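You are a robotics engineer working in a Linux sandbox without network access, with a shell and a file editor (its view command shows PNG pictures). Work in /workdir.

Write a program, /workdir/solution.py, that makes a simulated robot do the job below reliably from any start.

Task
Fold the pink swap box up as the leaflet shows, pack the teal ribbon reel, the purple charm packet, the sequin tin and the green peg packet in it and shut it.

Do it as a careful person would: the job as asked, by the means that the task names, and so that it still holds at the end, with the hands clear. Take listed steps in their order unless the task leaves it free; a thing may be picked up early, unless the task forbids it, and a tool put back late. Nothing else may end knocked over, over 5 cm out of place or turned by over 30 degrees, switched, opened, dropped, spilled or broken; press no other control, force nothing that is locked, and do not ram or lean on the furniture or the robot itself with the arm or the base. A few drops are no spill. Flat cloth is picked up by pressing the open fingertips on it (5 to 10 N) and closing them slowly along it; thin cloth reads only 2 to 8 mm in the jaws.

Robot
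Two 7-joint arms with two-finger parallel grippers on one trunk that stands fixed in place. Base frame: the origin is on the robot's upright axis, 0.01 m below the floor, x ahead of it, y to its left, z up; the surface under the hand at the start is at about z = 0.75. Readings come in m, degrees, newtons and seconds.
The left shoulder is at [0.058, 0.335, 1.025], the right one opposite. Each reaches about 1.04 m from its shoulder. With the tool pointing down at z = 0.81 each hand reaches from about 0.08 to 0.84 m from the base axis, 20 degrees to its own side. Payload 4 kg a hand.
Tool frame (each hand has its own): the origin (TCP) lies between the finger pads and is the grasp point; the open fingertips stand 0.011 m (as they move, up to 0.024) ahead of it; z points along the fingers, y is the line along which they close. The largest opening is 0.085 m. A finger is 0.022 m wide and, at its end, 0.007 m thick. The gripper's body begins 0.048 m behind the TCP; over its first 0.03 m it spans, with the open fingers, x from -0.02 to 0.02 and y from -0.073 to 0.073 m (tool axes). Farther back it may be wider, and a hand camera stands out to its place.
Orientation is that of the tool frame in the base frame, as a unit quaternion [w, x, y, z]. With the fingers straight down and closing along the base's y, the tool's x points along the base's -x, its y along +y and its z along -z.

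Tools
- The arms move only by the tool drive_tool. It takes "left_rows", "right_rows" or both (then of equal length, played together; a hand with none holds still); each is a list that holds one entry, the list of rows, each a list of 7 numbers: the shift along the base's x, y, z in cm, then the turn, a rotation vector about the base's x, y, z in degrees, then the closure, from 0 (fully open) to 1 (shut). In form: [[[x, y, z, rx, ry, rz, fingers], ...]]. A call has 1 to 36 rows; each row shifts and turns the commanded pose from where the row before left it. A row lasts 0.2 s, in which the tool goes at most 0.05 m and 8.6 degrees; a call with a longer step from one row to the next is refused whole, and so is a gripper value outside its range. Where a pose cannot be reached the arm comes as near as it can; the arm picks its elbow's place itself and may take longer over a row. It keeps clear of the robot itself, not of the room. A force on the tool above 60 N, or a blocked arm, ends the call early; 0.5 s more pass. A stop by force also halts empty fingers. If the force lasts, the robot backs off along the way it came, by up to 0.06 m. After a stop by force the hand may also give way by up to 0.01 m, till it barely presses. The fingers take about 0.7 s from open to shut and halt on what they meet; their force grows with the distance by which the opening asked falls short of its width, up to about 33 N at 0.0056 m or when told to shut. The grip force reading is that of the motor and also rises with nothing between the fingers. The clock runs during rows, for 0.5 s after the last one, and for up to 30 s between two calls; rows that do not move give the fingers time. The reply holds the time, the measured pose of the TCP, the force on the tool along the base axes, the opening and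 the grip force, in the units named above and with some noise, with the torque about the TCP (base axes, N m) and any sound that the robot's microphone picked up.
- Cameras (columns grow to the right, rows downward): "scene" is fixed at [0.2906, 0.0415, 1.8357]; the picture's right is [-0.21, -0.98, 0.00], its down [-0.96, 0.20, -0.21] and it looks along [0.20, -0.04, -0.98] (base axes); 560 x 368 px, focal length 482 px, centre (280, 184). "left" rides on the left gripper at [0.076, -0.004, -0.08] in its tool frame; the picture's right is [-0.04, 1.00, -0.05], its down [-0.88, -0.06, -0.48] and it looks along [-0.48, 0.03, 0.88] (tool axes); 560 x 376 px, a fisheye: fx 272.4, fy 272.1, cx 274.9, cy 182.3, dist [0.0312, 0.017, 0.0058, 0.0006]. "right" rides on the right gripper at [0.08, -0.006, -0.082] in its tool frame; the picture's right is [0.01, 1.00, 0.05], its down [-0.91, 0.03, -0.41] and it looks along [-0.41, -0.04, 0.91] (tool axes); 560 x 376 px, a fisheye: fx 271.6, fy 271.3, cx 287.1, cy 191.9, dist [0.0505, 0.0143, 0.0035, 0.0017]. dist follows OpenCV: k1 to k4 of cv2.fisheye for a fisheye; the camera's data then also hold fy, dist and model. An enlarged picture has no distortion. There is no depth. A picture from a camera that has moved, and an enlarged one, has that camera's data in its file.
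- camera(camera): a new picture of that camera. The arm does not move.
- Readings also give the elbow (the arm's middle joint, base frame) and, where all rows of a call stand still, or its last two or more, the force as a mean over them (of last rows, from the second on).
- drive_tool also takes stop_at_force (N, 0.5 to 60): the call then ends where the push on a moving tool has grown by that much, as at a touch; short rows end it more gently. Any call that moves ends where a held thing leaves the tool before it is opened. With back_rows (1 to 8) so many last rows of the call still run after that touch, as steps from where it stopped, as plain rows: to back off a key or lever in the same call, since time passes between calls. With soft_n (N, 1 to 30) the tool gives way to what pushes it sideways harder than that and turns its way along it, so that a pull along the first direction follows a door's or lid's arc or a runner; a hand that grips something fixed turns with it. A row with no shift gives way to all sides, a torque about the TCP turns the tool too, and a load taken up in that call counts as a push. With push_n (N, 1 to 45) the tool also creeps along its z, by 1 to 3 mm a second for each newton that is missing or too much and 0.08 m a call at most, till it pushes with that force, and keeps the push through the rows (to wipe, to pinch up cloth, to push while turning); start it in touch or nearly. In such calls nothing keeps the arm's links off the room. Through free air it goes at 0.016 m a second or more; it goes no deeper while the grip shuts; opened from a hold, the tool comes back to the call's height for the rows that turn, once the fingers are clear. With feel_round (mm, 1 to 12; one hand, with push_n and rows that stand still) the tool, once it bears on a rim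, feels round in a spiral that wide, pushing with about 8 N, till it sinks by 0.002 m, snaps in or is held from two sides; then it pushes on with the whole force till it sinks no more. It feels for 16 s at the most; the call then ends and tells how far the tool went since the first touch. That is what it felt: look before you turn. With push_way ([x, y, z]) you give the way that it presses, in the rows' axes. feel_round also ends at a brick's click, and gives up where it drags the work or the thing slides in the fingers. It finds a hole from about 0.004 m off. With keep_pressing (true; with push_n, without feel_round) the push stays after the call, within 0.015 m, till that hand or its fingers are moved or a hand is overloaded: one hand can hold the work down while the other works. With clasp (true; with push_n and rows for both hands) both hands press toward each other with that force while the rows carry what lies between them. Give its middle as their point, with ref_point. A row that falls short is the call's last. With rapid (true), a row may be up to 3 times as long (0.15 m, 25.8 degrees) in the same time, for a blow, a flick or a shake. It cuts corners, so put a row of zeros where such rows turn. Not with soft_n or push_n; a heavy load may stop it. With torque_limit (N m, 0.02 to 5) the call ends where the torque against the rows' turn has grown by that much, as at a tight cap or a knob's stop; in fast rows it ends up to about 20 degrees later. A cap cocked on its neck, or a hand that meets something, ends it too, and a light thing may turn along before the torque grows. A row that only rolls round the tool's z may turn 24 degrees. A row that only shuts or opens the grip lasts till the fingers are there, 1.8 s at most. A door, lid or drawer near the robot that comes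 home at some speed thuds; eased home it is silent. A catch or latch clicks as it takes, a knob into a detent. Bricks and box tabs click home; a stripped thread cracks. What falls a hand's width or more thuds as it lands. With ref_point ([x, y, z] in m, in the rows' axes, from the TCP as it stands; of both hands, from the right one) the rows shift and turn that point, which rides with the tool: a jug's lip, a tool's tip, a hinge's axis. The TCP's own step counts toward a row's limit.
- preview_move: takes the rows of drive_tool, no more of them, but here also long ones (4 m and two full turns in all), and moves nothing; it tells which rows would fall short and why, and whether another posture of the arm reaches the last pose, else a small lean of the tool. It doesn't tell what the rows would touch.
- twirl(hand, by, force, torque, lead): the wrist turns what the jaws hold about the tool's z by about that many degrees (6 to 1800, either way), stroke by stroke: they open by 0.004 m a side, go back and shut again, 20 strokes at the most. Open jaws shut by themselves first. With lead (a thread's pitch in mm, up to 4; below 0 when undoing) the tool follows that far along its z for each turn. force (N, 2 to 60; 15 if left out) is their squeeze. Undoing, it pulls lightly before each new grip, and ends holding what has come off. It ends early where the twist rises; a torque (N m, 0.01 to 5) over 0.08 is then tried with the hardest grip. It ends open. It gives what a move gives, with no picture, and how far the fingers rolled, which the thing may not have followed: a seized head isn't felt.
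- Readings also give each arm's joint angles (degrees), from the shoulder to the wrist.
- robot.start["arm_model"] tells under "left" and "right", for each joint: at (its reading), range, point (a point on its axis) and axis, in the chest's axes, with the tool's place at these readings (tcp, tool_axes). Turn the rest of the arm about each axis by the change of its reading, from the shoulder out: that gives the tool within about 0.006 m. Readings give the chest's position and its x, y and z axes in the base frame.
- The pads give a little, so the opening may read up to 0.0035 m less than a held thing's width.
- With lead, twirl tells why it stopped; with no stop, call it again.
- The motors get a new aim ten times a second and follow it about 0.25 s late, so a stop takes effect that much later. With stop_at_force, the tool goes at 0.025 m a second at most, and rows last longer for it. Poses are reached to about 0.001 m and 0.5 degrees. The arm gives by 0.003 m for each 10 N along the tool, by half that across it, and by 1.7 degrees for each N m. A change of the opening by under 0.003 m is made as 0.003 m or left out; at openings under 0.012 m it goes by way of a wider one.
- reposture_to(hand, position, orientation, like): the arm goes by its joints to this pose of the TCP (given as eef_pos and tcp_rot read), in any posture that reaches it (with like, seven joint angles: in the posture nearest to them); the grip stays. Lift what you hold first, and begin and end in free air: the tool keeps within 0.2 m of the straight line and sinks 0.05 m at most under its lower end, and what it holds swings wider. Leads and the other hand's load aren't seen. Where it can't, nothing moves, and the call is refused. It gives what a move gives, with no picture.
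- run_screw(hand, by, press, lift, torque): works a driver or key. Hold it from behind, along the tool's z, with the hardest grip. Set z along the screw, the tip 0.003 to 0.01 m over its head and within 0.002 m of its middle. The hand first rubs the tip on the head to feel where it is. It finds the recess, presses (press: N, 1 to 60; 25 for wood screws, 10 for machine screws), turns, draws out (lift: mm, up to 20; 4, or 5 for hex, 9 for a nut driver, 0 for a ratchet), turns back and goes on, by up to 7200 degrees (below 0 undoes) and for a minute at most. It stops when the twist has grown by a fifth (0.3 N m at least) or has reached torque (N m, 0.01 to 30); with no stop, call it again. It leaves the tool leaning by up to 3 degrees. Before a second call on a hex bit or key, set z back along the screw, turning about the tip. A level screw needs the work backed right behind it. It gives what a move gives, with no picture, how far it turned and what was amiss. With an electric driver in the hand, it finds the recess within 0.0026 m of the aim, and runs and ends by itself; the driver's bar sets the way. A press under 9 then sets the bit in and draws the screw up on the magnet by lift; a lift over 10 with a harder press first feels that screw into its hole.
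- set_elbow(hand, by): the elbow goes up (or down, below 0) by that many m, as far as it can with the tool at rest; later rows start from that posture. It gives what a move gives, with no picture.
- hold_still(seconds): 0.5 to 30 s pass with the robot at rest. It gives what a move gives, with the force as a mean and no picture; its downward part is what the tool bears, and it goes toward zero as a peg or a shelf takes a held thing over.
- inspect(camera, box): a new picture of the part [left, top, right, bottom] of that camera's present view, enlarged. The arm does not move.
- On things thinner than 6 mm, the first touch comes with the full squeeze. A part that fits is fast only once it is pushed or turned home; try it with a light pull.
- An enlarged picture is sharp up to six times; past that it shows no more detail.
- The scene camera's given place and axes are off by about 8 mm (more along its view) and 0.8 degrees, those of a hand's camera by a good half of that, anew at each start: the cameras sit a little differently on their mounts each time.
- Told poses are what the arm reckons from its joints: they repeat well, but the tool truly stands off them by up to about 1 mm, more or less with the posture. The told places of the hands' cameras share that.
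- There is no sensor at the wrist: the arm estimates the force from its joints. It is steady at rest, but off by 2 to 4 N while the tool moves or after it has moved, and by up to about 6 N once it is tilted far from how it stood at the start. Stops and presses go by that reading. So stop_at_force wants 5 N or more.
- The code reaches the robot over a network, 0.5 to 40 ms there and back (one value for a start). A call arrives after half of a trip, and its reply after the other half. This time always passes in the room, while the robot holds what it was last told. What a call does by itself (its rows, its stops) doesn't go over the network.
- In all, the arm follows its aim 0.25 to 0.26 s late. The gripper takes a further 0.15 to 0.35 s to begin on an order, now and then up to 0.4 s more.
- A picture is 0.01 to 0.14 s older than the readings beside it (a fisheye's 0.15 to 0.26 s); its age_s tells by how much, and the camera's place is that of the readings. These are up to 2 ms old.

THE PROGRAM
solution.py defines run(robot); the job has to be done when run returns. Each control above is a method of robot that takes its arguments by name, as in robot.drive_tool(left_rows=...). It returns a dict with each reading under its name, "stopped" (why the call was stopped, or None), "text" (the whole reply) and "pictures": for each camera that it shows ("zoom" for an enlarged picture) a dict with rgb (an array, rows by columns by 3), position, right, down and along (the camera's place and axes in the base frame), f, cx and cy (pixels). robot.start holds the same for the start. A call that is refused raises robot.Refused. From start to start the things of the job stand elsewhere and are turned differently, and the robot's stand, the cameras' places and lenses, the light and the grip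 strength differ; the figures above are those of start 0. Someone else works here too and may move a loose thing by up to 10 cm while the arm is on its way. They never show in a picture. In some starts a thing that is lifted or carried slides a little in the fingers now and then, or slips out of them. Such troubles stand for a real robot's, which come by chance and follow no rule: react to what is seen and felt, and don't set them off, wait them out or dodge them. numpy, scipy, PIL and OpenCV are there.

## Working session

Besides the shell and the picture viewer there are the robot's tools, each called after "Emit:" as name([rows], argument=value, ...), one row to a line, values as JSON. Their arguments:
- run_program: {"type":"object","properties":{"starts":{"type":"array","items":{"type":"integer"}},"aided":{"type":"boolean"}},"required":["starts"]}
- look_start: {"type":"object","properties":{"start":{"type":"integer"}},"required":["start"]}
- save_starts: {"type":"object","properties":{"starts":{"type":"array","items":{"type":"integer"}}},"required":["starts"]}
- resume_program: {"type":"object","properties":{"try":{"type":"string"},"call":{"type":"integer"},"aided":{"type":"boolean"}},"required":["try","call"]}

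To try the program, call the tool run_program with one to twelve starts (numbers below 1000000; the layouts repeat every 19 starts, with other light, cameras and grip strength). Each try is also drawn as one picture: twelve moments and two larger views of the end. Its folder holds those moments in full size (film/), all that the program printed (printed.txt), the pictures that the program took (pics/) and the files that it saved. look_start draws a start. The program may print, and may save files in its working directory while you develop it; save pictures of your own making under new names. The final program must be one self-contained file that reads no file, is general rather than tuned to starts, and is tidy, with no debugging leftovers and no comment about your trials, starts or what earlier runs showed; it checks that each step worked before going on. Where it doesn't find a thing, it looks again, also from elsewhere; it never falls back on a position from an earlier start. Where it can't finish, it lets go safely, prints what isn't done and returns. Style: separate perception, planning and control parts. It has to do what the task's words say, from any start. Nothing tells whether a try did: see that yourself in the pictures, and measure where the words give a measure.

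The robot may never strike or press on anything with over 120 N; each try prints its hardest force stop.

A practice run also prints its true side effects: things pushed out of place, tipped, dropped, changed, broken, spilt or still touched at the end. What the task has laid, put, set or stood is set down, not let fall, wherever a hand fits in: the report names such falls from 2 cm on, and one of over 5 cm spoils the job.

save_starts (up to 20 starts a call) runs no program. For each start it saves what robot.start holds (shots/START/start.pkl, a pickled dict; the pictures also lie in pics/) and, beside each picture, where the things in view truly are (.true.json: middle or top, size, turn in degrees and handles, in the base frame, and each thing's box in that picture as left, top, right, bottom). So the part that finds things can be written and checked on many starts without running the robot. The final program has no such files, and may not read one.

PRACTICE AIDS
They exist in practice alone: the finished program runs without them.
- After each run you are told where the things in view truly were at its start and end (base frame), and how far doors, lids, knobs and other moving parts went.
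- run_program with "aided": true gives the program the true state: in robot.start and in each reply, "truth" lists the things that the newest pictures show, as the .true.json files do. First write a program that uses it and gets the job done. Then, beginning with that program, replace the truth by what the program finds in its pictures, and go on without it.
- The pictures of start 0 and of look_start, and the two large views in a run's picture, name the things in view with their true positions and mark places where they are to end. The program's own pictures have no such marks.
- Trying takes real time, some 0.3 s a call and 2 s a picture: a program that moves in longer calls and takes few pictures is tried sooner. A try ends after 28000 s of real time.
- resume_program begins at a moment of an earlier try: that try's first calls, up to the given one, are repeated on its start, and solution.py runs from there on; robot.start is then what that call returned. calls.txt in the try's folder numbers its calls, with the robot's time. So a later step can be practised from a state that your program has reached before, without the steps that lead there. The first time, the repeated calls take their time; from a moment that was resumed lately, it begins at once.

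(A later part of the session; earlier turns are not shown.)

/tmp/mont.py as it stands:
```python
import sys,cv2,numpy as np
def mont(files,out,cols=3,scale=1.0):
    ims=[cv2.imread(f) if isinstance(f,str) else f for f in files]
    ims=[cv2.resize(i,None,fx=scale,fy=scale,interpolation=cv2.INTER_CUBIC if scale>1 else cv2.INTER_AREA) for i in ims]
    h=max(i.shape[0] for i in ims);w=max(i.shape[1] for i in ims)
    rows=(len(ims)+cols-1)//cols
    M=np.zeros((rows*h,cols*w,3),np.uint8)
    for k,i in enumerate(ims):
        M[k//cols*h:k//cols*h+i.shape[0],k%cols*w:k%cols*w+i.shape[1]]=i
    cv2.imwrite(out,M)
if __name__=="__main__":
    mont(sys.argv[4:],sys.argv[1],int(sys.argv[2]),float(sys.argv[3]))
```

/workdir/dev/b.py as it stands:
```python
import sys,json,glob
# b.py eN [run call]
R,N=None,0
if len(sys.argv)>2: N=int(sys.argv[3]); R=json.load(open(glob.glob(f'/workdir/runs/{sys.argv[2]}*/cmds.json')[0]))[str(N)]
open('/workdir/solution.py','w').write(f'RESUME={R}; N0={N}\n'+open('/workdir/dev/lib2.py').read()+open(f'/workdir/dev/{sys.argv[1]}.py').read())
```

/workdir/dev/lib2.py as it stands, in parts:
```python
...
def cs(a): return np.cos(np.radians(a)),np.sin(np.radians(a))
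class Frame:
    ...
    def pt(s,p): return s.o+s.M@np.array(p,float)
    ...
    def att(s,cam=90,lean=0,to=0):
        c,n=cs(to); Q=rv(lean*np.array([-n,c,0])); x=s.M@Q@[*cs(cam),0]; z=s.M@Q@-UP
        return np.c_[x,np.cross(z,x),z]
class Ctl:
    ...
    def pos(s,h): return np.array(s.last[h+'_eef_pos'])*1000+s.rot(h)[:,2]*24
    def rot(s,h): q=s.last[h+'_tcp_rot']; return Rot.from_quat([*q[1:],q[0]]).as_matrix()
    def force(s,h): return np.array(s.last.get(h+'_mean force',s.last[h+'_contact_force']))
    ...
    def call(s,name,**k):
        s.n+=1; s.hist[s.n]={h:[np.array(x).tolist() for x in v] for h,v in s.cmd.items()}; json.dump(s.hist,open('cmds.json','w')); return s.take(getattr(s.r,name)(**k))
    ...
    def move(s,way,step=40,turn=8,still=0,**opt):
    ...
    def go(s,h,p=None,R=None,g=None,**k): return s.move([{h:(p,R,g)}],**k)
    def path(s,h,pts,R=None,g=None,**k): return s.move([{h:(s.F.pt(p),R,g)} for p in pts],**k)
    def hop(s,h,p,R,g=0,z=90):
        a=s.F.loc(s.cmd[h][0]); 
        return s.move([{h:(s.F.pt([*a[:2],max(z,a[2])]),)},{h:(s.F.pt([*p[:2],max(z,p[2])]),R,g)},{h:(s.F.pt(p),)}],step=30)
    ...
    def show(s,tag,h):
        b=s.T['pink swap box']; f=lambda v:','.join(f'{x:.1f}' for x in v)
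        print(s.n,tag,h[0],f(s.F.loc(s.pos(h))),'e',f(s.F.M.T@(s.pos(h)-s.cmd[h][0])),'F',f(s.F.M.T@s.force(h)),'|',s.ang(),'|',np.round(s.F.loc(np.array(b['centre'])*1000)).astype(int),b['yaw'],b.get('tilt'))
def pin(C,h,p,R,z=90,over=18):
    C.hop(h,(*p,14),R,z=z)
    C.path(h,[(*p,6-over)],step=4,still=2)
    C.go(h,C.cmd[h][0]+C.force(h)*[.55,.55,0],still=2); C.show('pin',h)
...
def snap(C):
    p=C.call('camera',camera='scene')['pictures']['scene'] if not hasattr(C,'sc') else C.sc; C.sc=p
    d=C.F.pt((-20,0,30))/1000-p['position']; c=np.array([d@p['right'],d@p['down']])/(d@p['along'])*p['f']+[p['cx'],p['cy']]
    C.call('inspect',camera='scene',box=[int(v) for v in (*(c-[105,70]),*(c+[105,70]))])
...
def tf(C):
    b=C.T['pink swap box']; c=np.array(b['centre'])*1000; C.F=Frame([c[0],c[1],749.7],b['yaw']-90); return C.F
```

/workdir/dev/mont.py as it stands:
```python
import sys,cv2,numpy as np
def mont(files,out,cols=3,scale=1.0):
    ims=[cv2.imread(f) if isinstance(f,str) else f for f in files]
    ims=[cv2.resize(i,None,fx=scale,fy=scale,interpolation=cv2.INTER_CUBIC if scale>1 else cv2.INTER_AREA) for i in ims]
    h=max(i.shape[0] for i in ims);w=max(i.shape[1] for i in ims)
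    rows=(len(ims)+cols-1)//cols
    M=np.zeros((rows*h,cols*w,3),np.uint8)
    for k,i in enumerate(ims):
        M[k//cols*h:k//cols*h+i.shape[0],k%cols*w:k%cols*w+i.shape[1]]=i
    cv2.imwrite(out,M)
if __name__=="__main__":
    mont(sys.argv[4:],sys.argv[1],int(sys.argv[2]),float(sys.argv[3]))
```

Emit:
resume_program(try="041_start0", call=195, aided=true)

```text
start 0: the program ran to its end; ended at 559 s after 28 calls; force stops 0; side effects: none; picture: runs/042_start0/film.png
truly, at the start (base frame, m): pink swap box middle [0.48, 0.058, 0.751], turned -176.0 degrees; teal ribbon reel middle [0.595, 0.382, 0.759], turned 146.0 degrees; pink swap box inside top [0.48, 0.057, 0.753], turned -176.0 degrees; purple charm packet middle [0.643, -0.376, 0.759], turned -118.0 degrees; sequin tin middle [0.426, 0.412, 0.76], turned 52.0 degrees; green peg packet middle [0.497, -0.311, 0.758], turned 176.0 degrees; pink swap box wall top middle [0.471, 0.196, 0.751], turned to -0.0 degrees (shut 90.0, open 0.0); pink swap box inner wall middle [0.47, 0.223, 0.751], turned to 0.0 degrees (shut 90.0, open 0.0); pink swap box front wall middle [0.473, 0.169, 0.751], turned to -0.0 degrees (shut 90.0, open 0.0); pink swap box left front ear middle [0.578, 0.177, 0.751], turned to -0.0 degrees (shut 90.0, open 0.0); pink swap box right front ear middle [0.368, 0.164, 0.751], turned to -0.0 degrees (shut 90.0, open 0.0); pink swap box right lid wing middle [0.398, -0.167, 0.751], turned to 0.0 degrees (shut 90.0, open 0.0); pink swap box lid middle [0.493, -0.158, 0.751], turned to 0.0 degrees (shut 90.0, open 0.0); pink swap box left side middle [0.585, 0.065, 0.751], turned to 0.0 degrees (shut 90.0, open 0.0); pink swap box lid flap middle [0.5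, -0.258, 0.751], turned to 0.0 degrees (shut 90.0, open 0.0); pink swap box right back ear middle [0.382, -0.058, 0.751], turned to 0.0 degrees (shut 90.0, open 0.0)
truly, at the end (base frame, m): pink swap box middle [0.462, 0.105, 0.751], turned -171.0 degrees; teal ribbon reel middle [0.595, 0.382, 0.759], turned 146.0 degrees; pink swap box inside top [0.462, 0.103, 0.753], turned -171.0 degrees; sequin tin middle [0.426, 0.412, 0.76], turned 52.0 degrees; pink swap box lid middle [0.479, 0.0, 0.87], turned to 46.7 degrees (shut 90.0, open 0.0); pink swap box back wall middle [0.478, 0.004, 0.77], turned to 50.8 degrees (shut 90.0, open 0.0); pink swap box wall top middle [0.449, 0.187, 0.8], turned to 78.2 degrees (shut 90.0, open 0.0); pink swap box left back ear middle [0.53, 0.029, 0.776], turned to 86.6 degrees (shut 90.0, open 0.0); pink swap box front wall middle [0.449, 0.19, 0.776], turned to 89.5 degrees (shut 90.0, open 0.0); pink swap box left lid wing middle [0.551, 0.03, 0.87], turned to 94.0 degrees (shut 90.0, open 0.0); pink swap box right back ear middle [0.421, 0.012, 0.776], turned to 86.6 degrees (shut 90.0, open 0.0); pink swap box inner wall middle [0.45, 0.183, 0.777], turned to 100.8 degrees (shut 90.0, open 0.0); pink swap box right lid wing middle [0.402, 0.007, 0.87], turned to 96.7 degrees (shut 90.0, open 0.0); pink swap box left front ear middle [0.501, 0.195, 0.776], turned to 89.6 degrees (shut 90.0, open 0.0); pink swap box lid flap middle [0.474, 0.029, 0.946], turned to 96.4 degrees (shut 90.0, open 0.0); pink swap box left side middle [0.543, 0.117, 0.776], turned to 89.4 degrees (shut 90.0, open 0.0)
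truly, parts that move: pink swap box wall top turns from 90 (shut) to 0 (open) degrees: -0 at the start, -0 to 83.5 on the way, 78.2 at the end; pink swap box inner wall turns from 90 (shut) to 0 (open) degrees: 0 at the start, 0 to 100.9 on the way, 100.8 at the end; pink swap box front wall turns from 90 (shut) to 0 (open) degrees: -0 at the start, -0 to 89.5 on the way, 89.5 at the end; pink swap box left front ear turns from 90 (shut) to 0 (open) degrees: -0 at the start, -0 to 91 on the way, 89.6 at the end; pink swap box right front ear turns from 90 (shut) to 0 (open) degrees: -0 at the start, -0 to -0 on the way, -0 at the end; pink swap box right lid wing turns from 90 (shut) to 0 (open) degrees: 0 at the start, 0 to 96.8 on the way, 96.7 at the end; pink swap box lid turns from 90 (shut) to 0 (open) degrees: 0 at the start, 0 to 91.9 on the way, 46.7 at the end; pink swap box left side turns from 90 (shut) to 0 (open) degrees: 0 at the start, 0 to 89.4 on the way, 89.4 at the end
196 near l 105.8,-0.6,64.2 e 0.8,-0.6,0.2 F -0.0,0.5,-3.0 | bwall=90 iwall=101 lbear=90 lfear=90 llwing=94 lid=70 lflap=82 rbear=90 rlwing=97 wtop=78 | [5 0 1] -171.0 0
197 push l 92.9,-0.4,65.7 e 0.9,-0.4,-0.3 F 1.2,0.7,0.0 | lflap=86 | [5 0 1] -171.0 0
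198 push l 84.4,0.1,65.6 e 0.4,0.1,-0.4 F 1.1,0.8,-1.5 | lflap=98 | [5 0 1] -171.0 0
199 push l 79.3,-0.3,65.9 e 1.3,-0.3,-0.1 F 0.7,1.0,-0.4 | lflap=106 | [5 0 1] -171.0 0
200 push l 74.1,-0.3,65.9 e 0.1,-0.3,-0.1 F -1.3,-1.0,-1.0 | lflap=115 | [5 0 1] -171.0 0
202 palm r -104.4,-3.5,41.4 e 2.3,-3.5,-2.8 F -2.6,0.5,3.5 | fwall=90 lid=74 lflap=120 | [7 1 1] -171.0 0
203 palm r -105.1,-4.3,45.2 e 1.9,-4.3,-0.3 F -2.5,1.0,7.4 | lid=76 lflap=127 | [7 1 1] -171.0 0
204 palm r -105.5,-4.9,48.1 e 1.8,-4.9,1.6 F -5.2,1.5,10.6 | lid=77 lflap=138 | [8 1 1] -171.0 0
205 A off l 140.4,0.0,63.5 e 0.4,0.0,-0.5 F 1.9,1.2,-0.7 | lid=82 lflap=96 | [8 1 1] -171.0 0
206 palm r -104.9,-3.7,44.2 e 2.5,-3.7,-3.2 F -1.7,0.9,3.9 | lid=85 | [8 1 1] -171.0 0
207 palm r -105.3,-4.0,46.1 e 2.3,-4.0,-2.7 F -1.4,2.3,3.4 | lid=89 | [8 1 1] -171.0 0
208 palm r -105.4,-3.9,47.6 e 2.2,-3.9,-2.2 F -1.2,0.6,5.6 | lid=92 | [8 0 1] -171.0 0
211 B off r -157.7,-3.8,56.5 e 2.3,-3.8,-3.5 F 2.0,-2.1,-0.7 | bwall=51 lbear=87 lid=47 rbear=87 rlwing=97 | [27  1  1] -171.0 0
212 B off r -157.7,-3.8,56.5 e 2.3,-3.8,-3.5 F 2.0,-2.1,-0.7 |  | [27  1  1] -171.0 0
214 press l 62.4,-0.1,69.4 e 0.4,-0.1,-0.6 F 0.8,1.0,-2.5 | lside=89 rside=89 | [27  1  1] -171.0 0
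215 press l 66.4,-0.3,54.9 e 0.4,-0.3,-0.1 F 0.2,-0.2,-1.8 |  | [27  1  1] -171.0 0
216 press l 65.9,-0.4,49.1 e -0.1,-0.4,-0.9 F 0.3,1.6,-2.1 |  | [27  1  1] -171.0 0
217 press l 66.9,-0.2,44.9 e 0.9,-0.2,-0.1 F -0.1,0.3,-1.9 |  | [27  1  1] -171.0 0
218 press l 66.8,-0.5,39.9 e 0.8,-0.5,-0.1 F 0.1,-0.4,-1.4 |  | [27  1  1] -171.0 0
219 end l 200.5,0.1,100.1 e 0.5,0.1,0.1 F 1.6,-0.8,-2.9 | rbear=87 rlwing=97 | [27  1  1] -171.0 0
220 end l 200.1,-0.1,99.9 e 0.1,-0.1,-0.1 F 1.4,-0.7,-2.9 |  | [27  1  1] -171.0 0
```

```bash
cd /workdir && cat > dev/e24.py <<'E'
def palm(C,lean,press=0,d=16):
    c,n=cs(lean); k=13-press
    return {C.F.B:(C.F.pt((-88.2-k*c-d*n,0,50+k*n-d*c)),C.F.att(270,lean,0),0)}
def run(robot):
    C=Ctl(robot); F=tf(C); A,B=F.A,F.B; h=B
    print({k:{a:b for a,b in v.items() if a not in('box','name')} for k,v in C.T.items() if k in('lid','lid flap')})
    C.path(A,[(120,0,64),(68,0,64)],R=F.att(270,70,0),step=15); C.show('near',A)
    C.path(A,[(68,0,55)],step=5); C.show('press',A)
    C.go(B,C.cmd[B][0]+F.M@[-30,0,30]); C.path(B,[(-200,0,90)],R=F.att(270,30,180)); C.show('B off',B)
    C.path(A,[(68,0,50)],R=F.att(270,0,0)); C.show('press',A)
    for z in(45,40,35,30):
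        C.path(A,[(68,0,z)],step=5); C.show('press',A)
    C.path(A,[(68,0,48)],step=5);C.call('hold_still',seconds=20); C.show('held',A); C.call('camera',camera=B); snap(C)
    for z in(52,56,62,70,80,100):
        C.path(A,[(68,0,z)],step=3,still=5); C.show('up',A)
    C.call('camera',camera=A); snap(C)
E
python3 dev/b.py e24 042 208
```

```text
(no output)
```

Emit:
resume_program(try="042_start0", call=208, aided=true)

```text
start 0: the program ran to its end; ended at 565 s after 22 calls; force stops 0; side effects: swap box lid is still touched; picture: runs/043_start0/film.png
truly, at the start (base frame, m): pink swap box middle [0.48, 0.058, 0.751], turned -176.0 degrees; teal ribbon reel middle [0.595, 0.382, 0.759], turned 146.0 degrees; pink swap box inside top [0.48, 0.057, 0.753], turned -176.0 degrees; purple charm packet middle [0.643, -0.376, 0.759], turned -118.0 degrees; sequin tin middle [0.426, 0.412, 0.76], turned 52.0 degrees; green peg packet middle [0.497, -0.311, 0.758], turned 176.0 degrees; pink swap box wall top middle [0.471, 0.196, 0.751], turned to -0.0 degrees (shut 90.0, open 0.0); pink swap box inner wall middle [0.47, 0.223, 0.751], turned to 0.0 degrees (shut 90.0, open 0.0); pink swap box front wall middle [0.473, 0.169, 0.751], turned to -0.0 degrees (shut 90.0, open 0.0); pink swap box left front ear middle [0.578, 0.177, 0.751], turned to -0.0 degrees (shut 90.0, open 0.0); pink swap box right front ear middle [0.368, 0.164, 0.751], turned to -0.0 degrees (shut 90.0, open 0.0); pink swap box right lid wing middle [0.398, -0.167, 0.751], turned to 0.0 degrees (shut 90.0, open 0.0); pink swap box lid middle [0.493, -0.158, 0.751], turned to 0.0 degrees (shut 90.0, open 0.0); pink swap box left side middle [0.585, 0.065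, 0.751], turned to 0.0 degrees (shut 90.0, open 0.0); pink swap box lid flap middle [0.5, -0.258, 0.751], turned to 0.0 degrees (shut 90.0, open 0.0); pink swap box right back ear middle [0.382, -0.058, 0.751], turned to 0.0 degrees (shut 90.0, open 0.0)
truly, at the end (base frame, m): pink swap box middle [0.464, 0.088, 0.751], turned -171.0 degrees; teal ribbon reel middle [0.595, 0.382, 0.759], turned 146.0 degrees; sequin tin middle [0.426, 0.412, 0.76], turned 52.0 degrees; green peg packet middle [0.451, -0.498, 0.758], turned 168.0 degrees; pink swap box lid flap middle [0.453, 0.156, 0.83], turned to 96.4 degrees (shut 90.0, open 0.0); pink swap box wall top middle [0.451, 0.171, 0.8], turned to 86.5 degrees (shut 90.0, open 0.0); pink swap box lid middle [0.466, 0.076, 0.824], turned to 76.6 degrees (shut 90.0, open 0.0); pink swap box inner wall middle [0.451, 0.167, 0.776], turned to 92.7 degrees (shut 90.0, open 0.0); pink swap box front wall middle [0.45, 0.174, 0.776], turned to 89.4 degrees (shut 90.0, open 0.0); pink swap box left front ear middle [0.503, 0.179, 0.776], turned to 89.6 degrees (shut 90.0, open 0.0); pink swap box left lid wing middle [0.54, 0.097, 0.808], turned to 94.0 degrees (shut 90.0, open 0.0); pink swap box right lid wing middle [0.391, 0.072, 0.808], turned to 96.7 degrees (shut 90.0, open 0.0); pink swap box left side middle [0.545, 0.101, 0.776], turned to 89.6 degrees (shut 90.0, open 0.0); pink swap box right side middle [0.384, 0.075, 0.776], turned to 89.6 degrees (shut 90.0, open 0.0); pink swap box back wall middle [0.478, 0.001, 0.776], turned to 85.6 degrees (shut 90.0, open 0.0); pink swap box left back ear middle [0.532, 0.015, 0.776], turned to 89.3 degrees (shut 90.0, open 0.0)
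truly, parts that move: pink swap box wall top turns from 90 (shut) to 0 (open) degrees: -0 at the start, -0 to 86.5 on the way, 86.5 at the end; pink swap box inner wall turns from 90 (shut) to 0 (open) degrees: 0 at the start, 0 to 100.8 on the way, 92.7 at the end; pink swap box front wall turns from 90 (shut) to 0 (open) degrees: -0 at the start, -0 to 90.4 on the way, 89.4 at the end; pink swap box left front ear turns from 90 (shut) to 0 (open) degrees: -0 at the start, -0 to 89.6 on the way, 89.6 at the end; pink swap box right front ear turns from 90 (shut) to 0 (open) degrees: -0 at the start, -0 to -0 on the way, -0 at the end; pink swap box right lid wing turns from 90 (shut) to 0 (open) degrees: 0 at the start, 0 to 96.7 on the way, 96.7 at the end; pink swap box lid turns from 90 (shut) to 0 (open) degrees: 0 at the start, 0 to 94.1 on the way, 76.6 at the end; pink swap box left side turns from 90 (shut) to 0 (open) degrees: 0 at the start, 0 to 89.6 on the way, 89.6 at the end
{'lid': {'centre': [0.466, 0.081, 0.796], 'moves': 'turns', 'axis': [-0.99, -0.16, 0.0], 'pivot': [0.479, 0.001, 0.799], 'now': 91.9, 'shut_open': [90.0, 0.0]}, 'lid flap': {'centre': [0.454, 0.159, 0.773], 'handles': [[0.454, 0.157, 0.761]], 'moves': 'turns', 'axis': [-0.99, -0.16, 0.0], 'pivot': [0.453, 0.162, 0.793], 'now': 96.4, 'shut_open': [90.0, 0.0]}}
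209 near l 68.7,0.5,64.2 e 0.7,0.5,0.2 F 1.4,-0.0,-0.9 | bwall=90 fwall=90 iwall=101 lbear=90 llwing=94 lside=89 lid=92 lflap=96 rbear=90 rlwing=97 rside=89 wtop=78 | [0 0 1] -171.0 0
210 press l 67.9,0.2,59.9 e -0.1,0.2,4.9 F 1.8,-1.7,12.6 | iwall=95 wtop=84 | [0 0 1] -171.0 0
212 B off r -197.7,-4.3,87.0 e 2.3,-4.3,-3.0 F 0.5,-2.3,0.7 | bwall=87 lbear=89 lid=91 rbear=89 | [0 0 1] -171.0 0
213 press l 68.9,-0.4,49.9 e 0.9,-0.4,-0.1 F -0.1,-1.3,-0.1 | bwall=88 fwall=89 iwall=93 lbear=90 lid=92 rbear=90 wtop=86 | [3 2 1] -171.0 0
214 press l 68.7,-0.6,45.5 e 0.7,-0.6,0.5 F -1.5,-0.5,-0.8 | lside=90 lid=94 rside=90 | [3 2 1] -171.0 0
215 press l 68.5,-0.6,44.3 e 0.5,-0.6,4.3 F 0.7,1.4,7.6 |  | [3 2 1] -171.0 0
216 press l 68.5,-0.6,44.0 e 0.5,-0.6,9.0 F 1.9,2.3,17.3 |  | [3 2 1] -171.0 0
217 press l 68.4,-0.6,43.9 e 0.4,-0.6,13.9 F 3.5,4.5,27.9 |  | [3 2 1] -171.0 0
219 held l 68.5,-0.3,47.5 e 0.5,-0.3,-0.5 F 0.6,0.8,-2.8 | lbear=89 lid=93 rbear=89 | [3 2 1] -171.0 0
223 up l 68.7,-0.1,51.7 e 0.7,-0.1,-0.3 F 0.7,-0.2,-2.7 | lfear=90 lid=92 | [3 2 1] -171.0 0
224 up l 68.7,0.1,55.6 e 0.7,0.1,-0.4 F -0.7,0.7,-2.0 | lid=91 | [3 2 1] -171.0 0
225 up l 68.7,0.2,61.9 e 0.7,0.2,-0.1 F -0.0,-0.5,-0.7 | lid=89 | [3 2 1] -171.0 0
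226 up l 68.8,0.3,69.9 e 0.8,0.3,-0.1 F 0.1,0.6,-0.7 | lid=86 | [3 2 1] -171.0 0
227 up l 68.5,-0.1,79.7 e 0.5,-0.1,-0.3 F 0.9,-1.0,-2.2 | lid=83 | [2 2 1] -171.0 0
228 up l 68.6,-0.0,100.4 e 0.6,-0.0,0.4 F 0.6,-0.6,-2.5 | lid=77 | [2 2 1] -171.0 0
```

```bash
cd /workdir
cat > dev/e25.py <<'E'
def palm(C,lean,press=0,d=16):
    c,n=cs(lean); k=13-press
    return {C.F.B:(C.F.pt((-88.2-k*c-d*n,0,50+k*n-d*c)),C.F.att(270,lean,0),0)}
def run(robot):
    C=Ctl(robot); F=tf(C); A,B=F.A,F.B; h=B
    def hold(a,L,G=0,e=10,x=0):
        p=np.array([-86.7,1.6])+sum(r*np.array([-cs(a)[0],cs(a)[1]]) for r,a in((210.8+x,a),(e,90-L)))
        return {h:(F.pt((p[0],0,p[1])),F.att(270,L,180),G)}
    C.move([hold(a,a*1.5,x=4) for a in range(5,31,5)],step=12,still=15); C.show('flatten',B)
    C.move([hold(30-a*.3,45-a,x=4) for a in range(5,86,5)],step=12,still=5); C.show('crease',B)
    C.move([hold(5,L,x=4) for L in range(-35,26,5)],step=12)
    C.move([hold(a,25-a,x=6) for a in range(5,86,5)],step=12); C.call('hold_still',seconds=10); C.show('up',B)
    C.move([hold(a,25-a,x=5) for a in range(80,54,-5)],step=20); C.move([hold(55,-30,25)],still=3); C.move([hold(55,-30,25,60)],step=15); C.show('free',B)
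    C.hop(B,(-340,0,100),F.att(270,52,180),z=260); C.show('free',h)
    C.path(A,[(0,0,80)],step=10); F=tf(C); C.hop(A,(100,0,36),F.att(270,45,0),z=80); C.path(A,[(92,0,34)],step=5); C.show('A stop',A)
    C.path(B,[(-330,0,20),(-145,0,12)],R=F.att(270,52,180),step=15); C.show('behind',h)
    for p in[(-128,0,15),(-118,0,24),(-106,0,31),(-95,0,35),(-87,0,35)]:
        C.path(B,[p],step=6); C.show('push',h)
        if np.linalg.norm(C.force(B))>20: return
    C.move([palm(C,L,2) for L in(-30,-15,0,10,20)],step=6); C.show('palm',B)
    C.path(A,[(135,0,36)],step=15); C.move([palm(C,L,2) for L in(30,38)],step=6); C.show('palm',B)
    C.path(A,[(135,0,64),(108,0,62)],R=F.att(270,70,0),step=15); C.show('near',A); C.call('camera',camera=A)
    for u in(95,88,82,77): C.path(A,[(u,0,62)],step=5); C.show('push',A)
    for L,u in((42,79),(45,82)):
        C.move([{**palm(C,L,2),A:(F.pt((u,0,61)),)}],step=6); C.show('palm',B)
    C.path(A,[(110,0,64),(140,0,64)],step=10); C.show('A off',A)
    for L in(48,52,55):
        C.move([palm(C,L,2)],step=6); C.show('palm',B)
    C.go(B,C.cmd[B][0]+F.M@[-30,0,30]); C.show('B off',B); C.path(B,[(-200,0,90)],R=F.att(270,30,180)); C.show('B off',B)
    for k in range(3): C.call('hold_still',seconds=20); C.show('end',A)
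    C.call('camera',camera=A); snap(C)
E
python3 dev/b.py e25 041 174
```

```text
(no output)
```

Emit:
resume_program(try="041_start0", call=174, aided=true)

```text
start 0: the program ran to its end; ended at 597 s after 41 calls; force stops 0; side effects: none; picture: runs/044_start0/film.png
truly, at the start (base frame, m): pink swap box middle [0.48, 0.058, 0.751], turned -176.0 degrees; teal ribbon reel middle [0.595, 0.382, 0.759], turned 146.0 degrees; pink swap box inside top [0.48, 0.057, 0.753], turned -176.0 degrees; purple charm packet middle [0.643, -0.376, 0.759], turned -118.0 degrees; sequin tin middle [0.426, 0.412, 0.76], turned 52.0 degrees; green peg packet middle [0.497, -0.311, 0.758], turned 176.0 degrees; pink swap box wall top middle [0.471, 0.196, 0.751], turned to -0.0 degrees (shut 90.0, open 0.0); pink swap box inner wall middle [0.47, 0.223, 0.751], turned to 0.0 degrees (shut 90.0, open 0.0); pink swap box front wall middle [0.473, 0.169, 0.751], turned to -0.0 degrees (shut 90.0, open 0.0); pink swap box left front ear middle [0.578, 0.177, 0.751], turned to -0.0 degrees (shut 90.0, open 0.0); pink swap box right front ear middle [0.368, 0.164, 0.751], turned to -0.0 degrees (shut 90.0, open 0.0); pink swap box right lid wing middle [0.398, -0.167, 0.751], turned to 0.0 degrees (shut 90.0, open 0.0); pink swap box lid middle [0.493, -0.158, 0.751], turned to 0.0 degrees (shut 90.0, open 0.0); pink swap box left side middle [0.585, 0.065, 0.751], turned to 0.0 degrees (shut 90.0, open 0.0); pink swap box lid flap middle [0.5, -0.258, 0.751], turned to 0.0 degrees (shut 90.0, open 0.0); pink swap box right back ear middle [0.382, -0.058, 0.751], turned to 0.0 degrees (shut 90.0, open 0.0)
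truly, at the end (base frame, m): pink swap box middle [0.467, 0.092, 0.751], turned -171.0 degrees; teal ribbon reel middle [0.595, 0.382, 0.759], turned 146.0 degrees; pink swap box inside top [0.468, 0.09, 0.753], turned -171.0 degrees; purple charm packet middle [0.643, -0.376, 0.759], turned -118.0 degrees; green peg packet middle [0.451, -0.498, 0.758], turned 168.0 degrees; pink swap box wall top middle [0.454, 0.174, 0.8], turned to 79.8 degrees (shut 90.0, open 0.0); pink swap box front wall middle [0.453, 0.177, 0.776], turned to 89.5 degrees (shut 90.0, open 0.0); pink swap box inner wall middle [0.454, 0.17, 0.777], turned to 99.2 degrees (shut 90.0, open 0.0); pink swap box left front ear middle [0.505, 0.182, 0.775], turned to 89.6 degrees (shut 90.0, open 0.0); pink swap box lid middle [0.488, -0.035, 0.867], turned to 38.9 degrees (shut 90.0, open 0.0); pink swap box left lid wing middle [0.56, -0.004, 0.872], turned to 93.8 degrees (shut 90.0, open 0.0); pink swap box right lid wing middle [0.411, -0.029, 0.872], turned to 96.0 degrees (shut 90.0, open 0.0); pink swap box lid flap middle [0.487, -0.03, 0.963], turned to 46.2 degrees (shut 90.0, open 0.0); pink swap box back wall middle [0.484, -0.01, 0.769], turned to 45.6 degrees (shut 90.0, open 0.0); pink swap box right side middle [0.387, 0.078, 0.776], turned to 90.0 degrees (shut 90.0, open 0.0); pink swap box left side middle [0.548, 0.105, 0.776], turned to 89.9 degrees (shut 90.0, open 0.0)
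truly, parts that move: pink swap box wall top turns from 90 (shut) to 0 (open) degrees: -0 at the start, -0 to 83.5 on the way, 79.8 at the end; pink swap box inner wall turns from 90 (shut) to 0 (open) degrees: 0 at the start, 0 to 99.3 on the way, 99.2 at the end; pink swap box front wall turns from 90 (shut) to 0 (open) degrees: -0 at the start, -0 to 89.5 on the way, 89.5 at the end; pink swap box left front ear turns from 90 (shut) to 0 (open) degrees: -0 at the start, -0 to 90.8 on the way, 89.6 at the end; pink swap box right front ear turns from 90 (shut) to 0 (open) degrees: -0 at the start, -0 to -0 on the way, -0 at the end; pink swap box right lid wing turns from 90 (shut) to 0 (open) degrees: 0 at the start, 0 to 96.8 on the way, 96 at the end; pink swap box lid turns from 90 (shut) to 0 (open) degrees: 0 at the start, 0 to 87.4 on the way, 38.9 at the end; pink swap box left side turns from 90 (shut) to 0 (open) degrees: 0 at the start, 0 to 89.9 on the way, 89.9 at the end
3,-2.1 | bwall=29 lid=16 | [0 0 1] -171.0 0
187 behind r -164.4,-3.9,11.6 e -19.4,-3.9,-0.4 F 1.4,-4.9,-0.3 | llwing=94 lid=19 rlwing=97 | [1 0 1] -171.0 0
188 push r -147.2,-4.4,14.7 e -19.2,-4.4,-0.3 F 2.0,-5.1,0.0 | bwall=30 lid=25 | [1 0 1] -171.0 0
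189 push r -137.5,-4.4,23.4 e -19.5,-4.4,-0.6 F 1.5,-5.1,-0.6 | bwall=34 lbear=83 lid=28 rbear=84 | [1 0 1] -171.0 0
190 push r -125.2,-4.5,30.6 e -19.2,-4.5,-0.4 F 1.2,-5.7,0.8 | bwall=43 lbear=85 lid=26 rbear=85 | [2 0 1] -171.0 0
191 push r -114.6,-5.0,34.7 e -19.6,-5.0,-0.3 F -0.1,-4.9,0.2 | bwall=56 lbear=86 lid=25 rbear=87 | [2 0 1] -171.0 0
192 push r -106.9,-4.3,35.0 e -19.9,-4.3,0.0 F -0.8,-3.6,1.8 | bwall=66 lbear=87 lid=26 rbear=88 | [2 0 1] -171.0 0
193 palm r -122.0,-5.3,39.1 e -18.0,-5.3,0.4 F -3.1,0.7,6.1 | bwall=75 lbear=100 llwing=93 lid=58 rbear=100 rlwing=94 | [ 3 -1  1] -171.0 0
195 palm r -124.5,-5.1,41.6 e -17.8,-5.1,-2.6 F -0.3,0.6,2.2 | bwall=84 lbear=89 llwing=94 lid=67 lflap=52 rbear=89 rlwing=96 | [10 -2  1] -171.0 0
196 near l 107.8,0.0,62.3 e -0.2,0.0,0.3 F -1.0,0.6,0.0 | lid=68 | [11 -2  1] -171.0 0
198 push l 95.4,-0.6,62.1 e 0.4,-0.6,0.1 F 0.6,2.2,-2.4 | fwall=90 | [11 -2  1] -171.0 0
199 push l 88.4,0.3,62.2 e 0.4,0.3,0.2 F 0.4,1.1,-1.3 | rlwing=96 | [11 -2  1] -171.0 0
200 push l 82.1,-0.3,62.2 e 0.1,-0.3,0.2 F 1.2,0.1,0.0 |  | [11 -2  1] -171.0 0
201 push l 77.2,0.2,62.1 e 0.2,0.2,0.1 F 0.1,-1.8,-0.2 |  | [11 -2  1] -171.0 0
202 palm r -125.3,-4.7,43.0 e -18.2,-4.7,-2.5 F -0.2,0.4,2.1 | bwall=85 lid=71 | [12 -1  1] -171.0 0
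203 palm r -125.2,-5.2,42.9 e -17.9,-5.2,-3.6 F -0.5,0.4,2.5 | lid=75 lflap=50 | [12 -2  1] -171.0 0
204 A off l 140.6,0.4,64.1 e 0.6,0.4,0.1 F 0.4,-1.3,-1.3 | llwing=94 | [12 -2  1] -171.0 0
205 palm r -126.2,-4.4,43.7 e -18.8,-4.4,-3.7 F -1.1,0.3,2.5 | bwall=86 lid=79 | [12 -2  1] -171.0 0
206 palm r -125.6,-4.4,45.5 e -18.0,-4.4,-3.4 F 0.3,0.8,2.2 | bwall=87 lid=84 | [12 -2  1] -171.0 0
207 palm r -125.6,-4.2,46.7 e -18.0,-4.2,-3.1 F 0.3,1.4,3.7 | lid=87 lflap=47 | [12 -2  1] -171.0 0
208 B off r -155.9,-4.2,75.3 e -18.3,-4.2,-4.6 F -1.2,-0.2,2.9 | bwall=78 lid=59 lflap=46 | [10 -2  1] -171.0 0
209 B off r -218.3,-4.0,88.5 e -18.3,-4.0,-1.5 F 0.9,-3.3,-0.1 | bwall=46 lid=39 rlwing=96 rside=90 | [17 -2  1] -171.0 0
210 end l 140.6,0.4,64.1 e 0.6,0.4,0.1 F 0.3,-1.1,-0.7 |  | [17 -2  1] -171.0 0
211 end l 140.6,0.4,64.1 e 0.6,0.4,0.1 F 0.2,-1.1,-0.6 |  | [17 -2  1] -171.0 0
212 end l 140.6,0.4,64.1 e 0.6,0.4,0.1 F 0.2,-1.0,-0.7 |  | [17 -2  1] -171.0 0
```

```bash
cd /workdir && head -9 runs/044_start0/printed.txt | cut -c1-330; sed -n 174,187p runs/044_start0/calls.txt | cut -c1-200
```

```text
175 flatten r -270.5,-2.0,111.8 e 9.3,-2.0,-4.3 F 13.5,-4.5,-8.8 | bwall=24 iwall=96 lbear=80 lfear=90 lside=89 lid=9 lflap=11 rbear=83 rside=89 wtop=84 | [-2  0  1] -171.0 0
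176 crease r -297.1,-3.1,27.6 e -2.6,-3.1,1.5 F -5.3,4.7,9.6 | lbear=78 llwing=94 lid=8 lflap=119 rlwing=97 | [-2 -1  1] -171.0 0
   > right hand out of reach, approached as far as the arm can: row 32 (row 32: the arm would meet the other arm; short by 0.01 m and 3.0 degrees)
179 up r -115.7,-3.8,212.4 e -18.8,-3.8,-10.1 F 1.6,-2.0,-15.6 | bwall=74 iwall=99 lbear=88 lfear=90 lid=10 lflap=59 rbear=88 wtop=80 | [-2  0  1] -172.0 0
182 free r -196.5,-2.9,222.8 e -18.9,-2.9,-3.4 F -1.2,0.5,-0.7 | bwall=31 lbear=82 lid=17 lflap=52 rbear=83 | [-6  0  1] -172.0 0
183 free r -359.8,-3.4,99.0 e -19.8,-3.4,-1.0 F 2.4,-4.4,0.7 |  | [-6  0  1] -172.0 0
186 A stop l 93.0,-0.0,33.7 e 1.0,-0.0,-0.3 F 2.1,1.3,-2.1 | bwall=29 lid=16 | [0 0 1] -171.0 0
187 behind r -164.4,-3.9,11.6 e -19.4,-3.9,-0.4 F 1.4,-4.9,-0.3 | llwing=94 lid=19 rlwing=97 | [1 0 1] -171.0 0
188 push r -147.2,-4.4,14.7 e -19.2,-4.4,-0.3 F 2.0,-5.1,0.0 | bwall=30 lid=25 | [1 0 1] -171.0 0
174 459.6 s drive_tool
175 465.5 s drive_tool
176 470.4 s drive_tool
177 473.5 s drive_tool
178 480.4 s drive_tool
179 490.9 s hold_still
180 492.7 s drive_tool
181 494.0 s drive_tool
182 495.3 s drive_tool
183 499.8 s drive_tool
184 502.3 s drive_tool
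185 504.3 s drive_tool
186 505.2 s drive_tool
187 509.5 s drive_tool
```

```bash
cd /workdir
cat > dev/e26.py <<'E'
def palm(C,lean,press=0,d=16):
    c,n=cs(lean); k=13-press
    return {C.F.B:(C.F.pt((-88.2-k*c-d*n,0,50+k*n-d*c)),C.F.att(270,lean,0),0)}
def run(robot):
    C=Ctl(robot); F=tf(C); A,B=F.A,F.B; h=B
    C.cmd[B][:2]=C.pos(B),C.rot(B)
    C.path(B,[(-330,0,20),(-145,0,12)],R=F.att(270,52,180),step=15); C.show('behind',h)
    C.path(B,[(-128,0,15),(-118,0,24),(-106,0,31),(-95,0,33),(-87,0,33)],step=6); C.show('push',h)
    C.move([palm(C,L,3,18) for L in(-30,-15,0,10,20)],step=6); C.show('palm',B)
    C.path(A,[(135,0,36)],step=15); C.move([palm(C,L,3,18) for L in(30,38)],step=6); C.show('palm',B)
    z=49.4+163*cs(C.T['lid']['now'])[0]+39*cs(C.T['lid']['now']+C.T['lid flap']['now'])[0]; print(z)
    C.path(A,[(135,0,z),(112,0,z-2)],R=F.att(270,70,0),step=15); C.show('near',A); C.call('camera',camera=A)
    for u,dz in((100,2),(95,3),(88,5),(82,7),(76,8)): C.path(A,[(u,0,max(62,z-dz))],step=5); C.show('push',A)
    for L,u in((42,77),(45,82)):
        C.move([{**palm(C,L,3,18),A:(F.pt((u,0,61)),)}],step=6); C.show('palm',B)
    C.path(A,[(110,0,64),(140,0,64)],step=10); C.show('A off',A)
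    for L in(48,52,55):
        C.move([palm(C,L,3,18)],step=6); C.show('palm',B)
    C.go(B,C.cmd[B][0]+F.M@[-30,0,30]); C.show('B off',B); C.path(B,[(-200,0,90)],R=F.att(270,30,180)); C.show('B off',B)
    for k in range(3): C.call('hold_still',seconds=20); C.show('end',A)
    C.call('camera',camera=A); snap(C)
E
python3 dev/b.py e26 044 186
```

```text
(no output)
```

Emit:
resume_program(try="044_start0", call=186, aided=true)

```text
start 0: the program ran to its end; ended at 595 s after 26 calls; force stops 0; side effects: none; picture: runs/045_start0/film.png
truly, at the start (base frame, m): pink swap box middle [0.48, 0.058, 0.751], turned -176.0 degrees; teal ribbon reel middle [0.595, 0.382, 0.759], turned 146.0 degrees; pink swap box inside top [0.48, 0.057, 0.753], turned -176.0 degrees; purple charm packet middle [0.643, -0.376, 0.759], turned -118.0 degrees; sequin tin middle [0.426, 0.412, 0.76], turned 52.0 degrees; green peg packet middle [0.497, -0.311, 0.758], turned 176.0 degrees; pink swap box wall top middle [0.471, 0.196, 0.751], turned to -0.0 degrees (shut 90.0, open 0.0); pink swap box inner wall middle [0.47, 0.223, 0.751], turned to 0.0 degrees (shut 90.0, open 0.0); pink swap box front wall middle [0.473, 0.169, 0.751], turned to -0.0 degrees (shut 90.0, open 0.0); pink swap box left front ear middle [0.578, 0.177, 0.751], turned to -0.0 degrees (shut 90.0, open 0.0); pink swap box right front ear middle [0.368, 0.164, 0.751], turned to -0.0 degrees (shut 90.0, open 0.0); pink swap box right lid wing middle [0.398, -0.167, 0.751], turned to 0.0 degrees (shut 90.0, open 0.0); pink swap box lid middle [0.493, -0.158, 0.751], turned to 0.0 degrees (shut 90.0, open 0.0); pink swap box left side middle [0.585, 0.065, 0.751], turned to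 0.0 degrees (shut 90.0, open 0.0); pink swap box lid flap middle [0.5, -0.258, 0.751], turned to 0.0 degrees (shut 90.0, open 0.0); pink swap box right back ear middle [0.382, -0.058, 0.751], turned to 0.0 degrees (shut 90.0, open 0.0)
truly, at the end (base frame, m): pink swap box middle [0.467, 0.08, 0.751], turned -171.0 degrees; teal ribbon reel middle [0.595, 0.382, 0.759], turned 146.0 degrees; pink swap box inside top [0.467, 0.078, 0.753], turned -171.0 degrees; purple charm packet middle [0.643, -0.376, 0.759], turned -118.0 degrees; sequin tin middle [0.426, 0.412, 0.76], turned 52.0 degrees; green peg packet middle [0.451, -0.498, 0.758], turned 168.0 degrees; pink swap box wall top middle [0.454, 0.162, 0.8], turned to 79.8 degrees (shut 90.0, open 0.0); pink swap box front wall middle [0.454, 0.165, 0.776], turned to 89.5 degrees (shut 90.0, open 0.0); pink swap box inner wall middle [0.455, 0.158, 0.777], turned to 99.2 degrees (shut 90.0, open 0.0); pink swap box lid flap middle [0.455, 0.155, 0.776], turned to 87.6 degrees (shut 90.0, open 0.0); pink swap box left front ear middle [0.506, 0.17, 0.776], turned to 89.6 degrees (shut 90.0, open 0.0); pink swap box back wall middle [0.48, -0.006, 0.776], turned to 89.0 degrees (shut 90.0, open 0.0); pink swap box left back ear middle [0.534, 0.005, 0.776], turned to 89.5 degrees (shut 90.0, open 0.0); pink swap box lid middle [0.468, 0.074, 0.797], turned to 92.5 degrees (shut 90.0, open 0.0); pink swap box right lid wing middle [0.393, 0.065, 0.779], turned to 96.7 degrees (shut 90.0, open 0.0); pink swap box left lid wing middle [0.542, 0.088, 0.779], turned to 94.0 degrees (shut 90.0, open 0.0)
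truly, parts that move: pink swap box wall top turns from 90 (shut) to 0 (open) degrees: -0 at the start, -0 to 83.5 on the way, 79.8 at the end; pink swap box inner wall turns from 90 (shut) to 0 (open) degrees: 0 at the start, 0 to 99.3 on the way, 99.2 at the end; pink swap box front wall turns from 90 (shut) to 0 (open) degrees: -0 at the start, -0 to 89.5 on the way, 89.5 at the end; pink swap box left front ear turns from 90 (shut) to 0 (open) degrees: -0 at the start, -0 to 90.6 on the way, 89.6 at the end; pink swap box right front ear turns from 90 (shut) to 0 (open) degrees: -0 at the start, -0 to 89.8 on the way, 89.6 at the end; pink swap box right lid wing turns from 90 (shut) to 0 (open) degrees: 0 at the start, 0 to 96.8 on the way, 96.7 at the end; pink swap box lid turns from 90 (shut) to 0 (open) degrees: 0 at the start, 0 to 92.5 on the way, 92.5 at the end; pink swap box left side turns from 90 (shut) to 0 (open) degrees: 0 at the start, 0 to 88.9 on the way, 88.6 at the end
187 behind r -144.1,0.2,11.8 e 0.9,0.2,-0.2 F 1.1,-4.4,-0.5 | bwall=31 iwall=99 lbear=82 lfear=90 llwing=94 lid=31 rbear=83 rfear=90 rlwing=97 rside=89 wtop=80 | [1 0 1] -171.0 0
188 push r -87.6,-0.7,34.0 e -0.6,-0.7,1.0 F -1.4,-4.5,0.8 | bwall=90 lbear=90 lfear=91 lside=89 lid=23 rbear=90 | [3 0 1] -171.0 0
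189 palm r -103.6,0.6,38.0 e 0.2,0.6,1.5 F -3.3,1.0,3.4 | lid=56 lflap=52 | [2 1 1] -172.0 0
191 palm r -105.8,-0.7,42.7 e 1.4,-0.7,0.7 F -0.0,1.2,1.7 | lfear=90 lid=74 | [5 0 1] -171.0 0
70.96683867369694
192 near l 112.1,-0.3,68.8 e 0.1,-0.3,-0.1 F 1.1,1.2,0.8 |  | [5 0 1] -171.0 0
194 push l 100.2,-0.6,68.6 e 0.2,-0.6,-0.3 F 2.7,0.1,-1.0 | fwall=90 lid=75 lflap=65 | [5 0 1] -171.0 0
195 push l 95.8,-0.2,67.5 e 0.8,-0.2,-0.5 F 0.9,1.1,-0.4 | lflap=70 | [5 0 1] -171.0 0
196 push l 88.2,0.0,65.7 e 0.2,0.0,-0.3 F 2.6,1.6,-1.6 | bwall=89 lid=76 lflap=80 | [5 0 1] -171.0 0
197 push l 82.5,-0.2,63.9 e 0.5,-0.2,-0.1 F 3.7,1.0,0.1 | lflap=91 | [5 0 1] -171.0 0
198 push l 76.6,0.0,62.5 e 0.6,0.0,-0.5 F 1.6,1.9,0.1 | lflap=105 | [5 0 1] -171.0 0
199 palm r -107.2,-1.1,44.9 e 0.5,-1.1,1.6 F -2.7,0.0,4.5 | bwall=88 lid=80 lflap=104 | [4 0 1] -171.0 0
200 palm r -106.2,-0.6,45.8 e 1.8,-0.6,1.4 F -2.7,0.9,3.7 | bwall=89 lid=82 lflap=94 | [5 0 1] -171.0 0
201 A off l 140.3,0.3,63.8 e 0.3,0.3,-0.2 F -1.4,0.5,0.4 |  | [5 0 1] -171.0 0
202 palm r -106.4,-0.6,47.1 e 1.9,-0.6,1.7 F -1.5,1.8,4.9 | lid=86 lflap=93 | [5 0 1] -171.0 0
203 palm r -106.7,-0.4,48.3 e 1.9,-0.4,1.5 F -0.4,1.2,5.2 | lid=89 lflap=90 | [5 0 1] -171.0 0
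204 palm r -106.7,-1.0,49.5 e 2.0,-1.0,1.6 F 0.9,1.0,4.7 | lid=92 lflap=88 | [5 0 1] -171.0 0
205 B off r -137.8,-0.1,78.0 e 0.9,-0.1,0.1 F 0.4,1.0,0.9 |  | [5 0 1] -171.0 0
206 B off r -199.0,-0.3,90.4 e 1.0,-0.3,0.4 F 0.9,-2.1,-0.4 |  | [5 0 1] -171.0 0
207 end l 140.0,0.2,63.9 e -0.0,0.2,-0.1 F -1.4,0.6,0.7 |  | [5 0 1] -171.0 0
208 end l 140.0,0.3,63.9 e 0.0,0.3,-0.1 F -1.5,0.6,0.8 |  | [5 0 1] -171.0 0
209 end l 140.0,0.3,63.9 e 0.0,0.3,-0.1 F -1.5,0.7,0.7 |  | [5 0 1] -171.0 0
```

```bash
cd /workdir
ls runs/025_start0/pics runs/041_start0/pics runs/045_start0/pics runs/034_start17/pics | tr '\n' ' '; python3 dev/mont.py v/a.png 2 1 $(ls runs/025_start0/pics/*zoom.png | head -1) $(ls runs/041_start0/pics/*zoom.png | head -1) $(ls runs/045_start0/pics/*zoom.png | head -1) $(ls runs/045_start0/pics/*left.png | head -1); cat $(ls runs/045_start0/pics/*zoom.json | head -1)
```

```text
runs/025_start0/pics: 000_left.json 000_left.png 000_right.json 000_right.png 000_scene.json 000_scene.png 055_scene.json 055_scene.png 056_zoom.json 056_zoom.png 076_zoom.json 076_zoom.png 080_zoom.json 080_zoom.png 081_left.json 081_left.png  runs/034_start17/pics: 000_left.json 000_left.png 000_right.json 000_right.png 000_scene.json 000_scene.png  runs/041_start0/pics: 224_scene.json 224_scene.png 225_zoom.json 225_zoom.png 246_left.json 246_left.png 247_zoom.json 247_zoom.png  runs/045_start0/pics: 244_left.json 244_left.png 263_left.json 263_left.png 264_scene.json 264_scene.png 265_zoom.json 265_zoom.png {"position": [0.2906, 0.0415, 1.8357], "right": [-0.2052, -0.9787, 0.0], "down": [-0.9573, 0.2007, -0.2081], "along": [0.2037, -0.0427, -0.9781], "f": 1266.1, "cx": 340.5, "cy": 126.2, "age_s": 0.095}
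```

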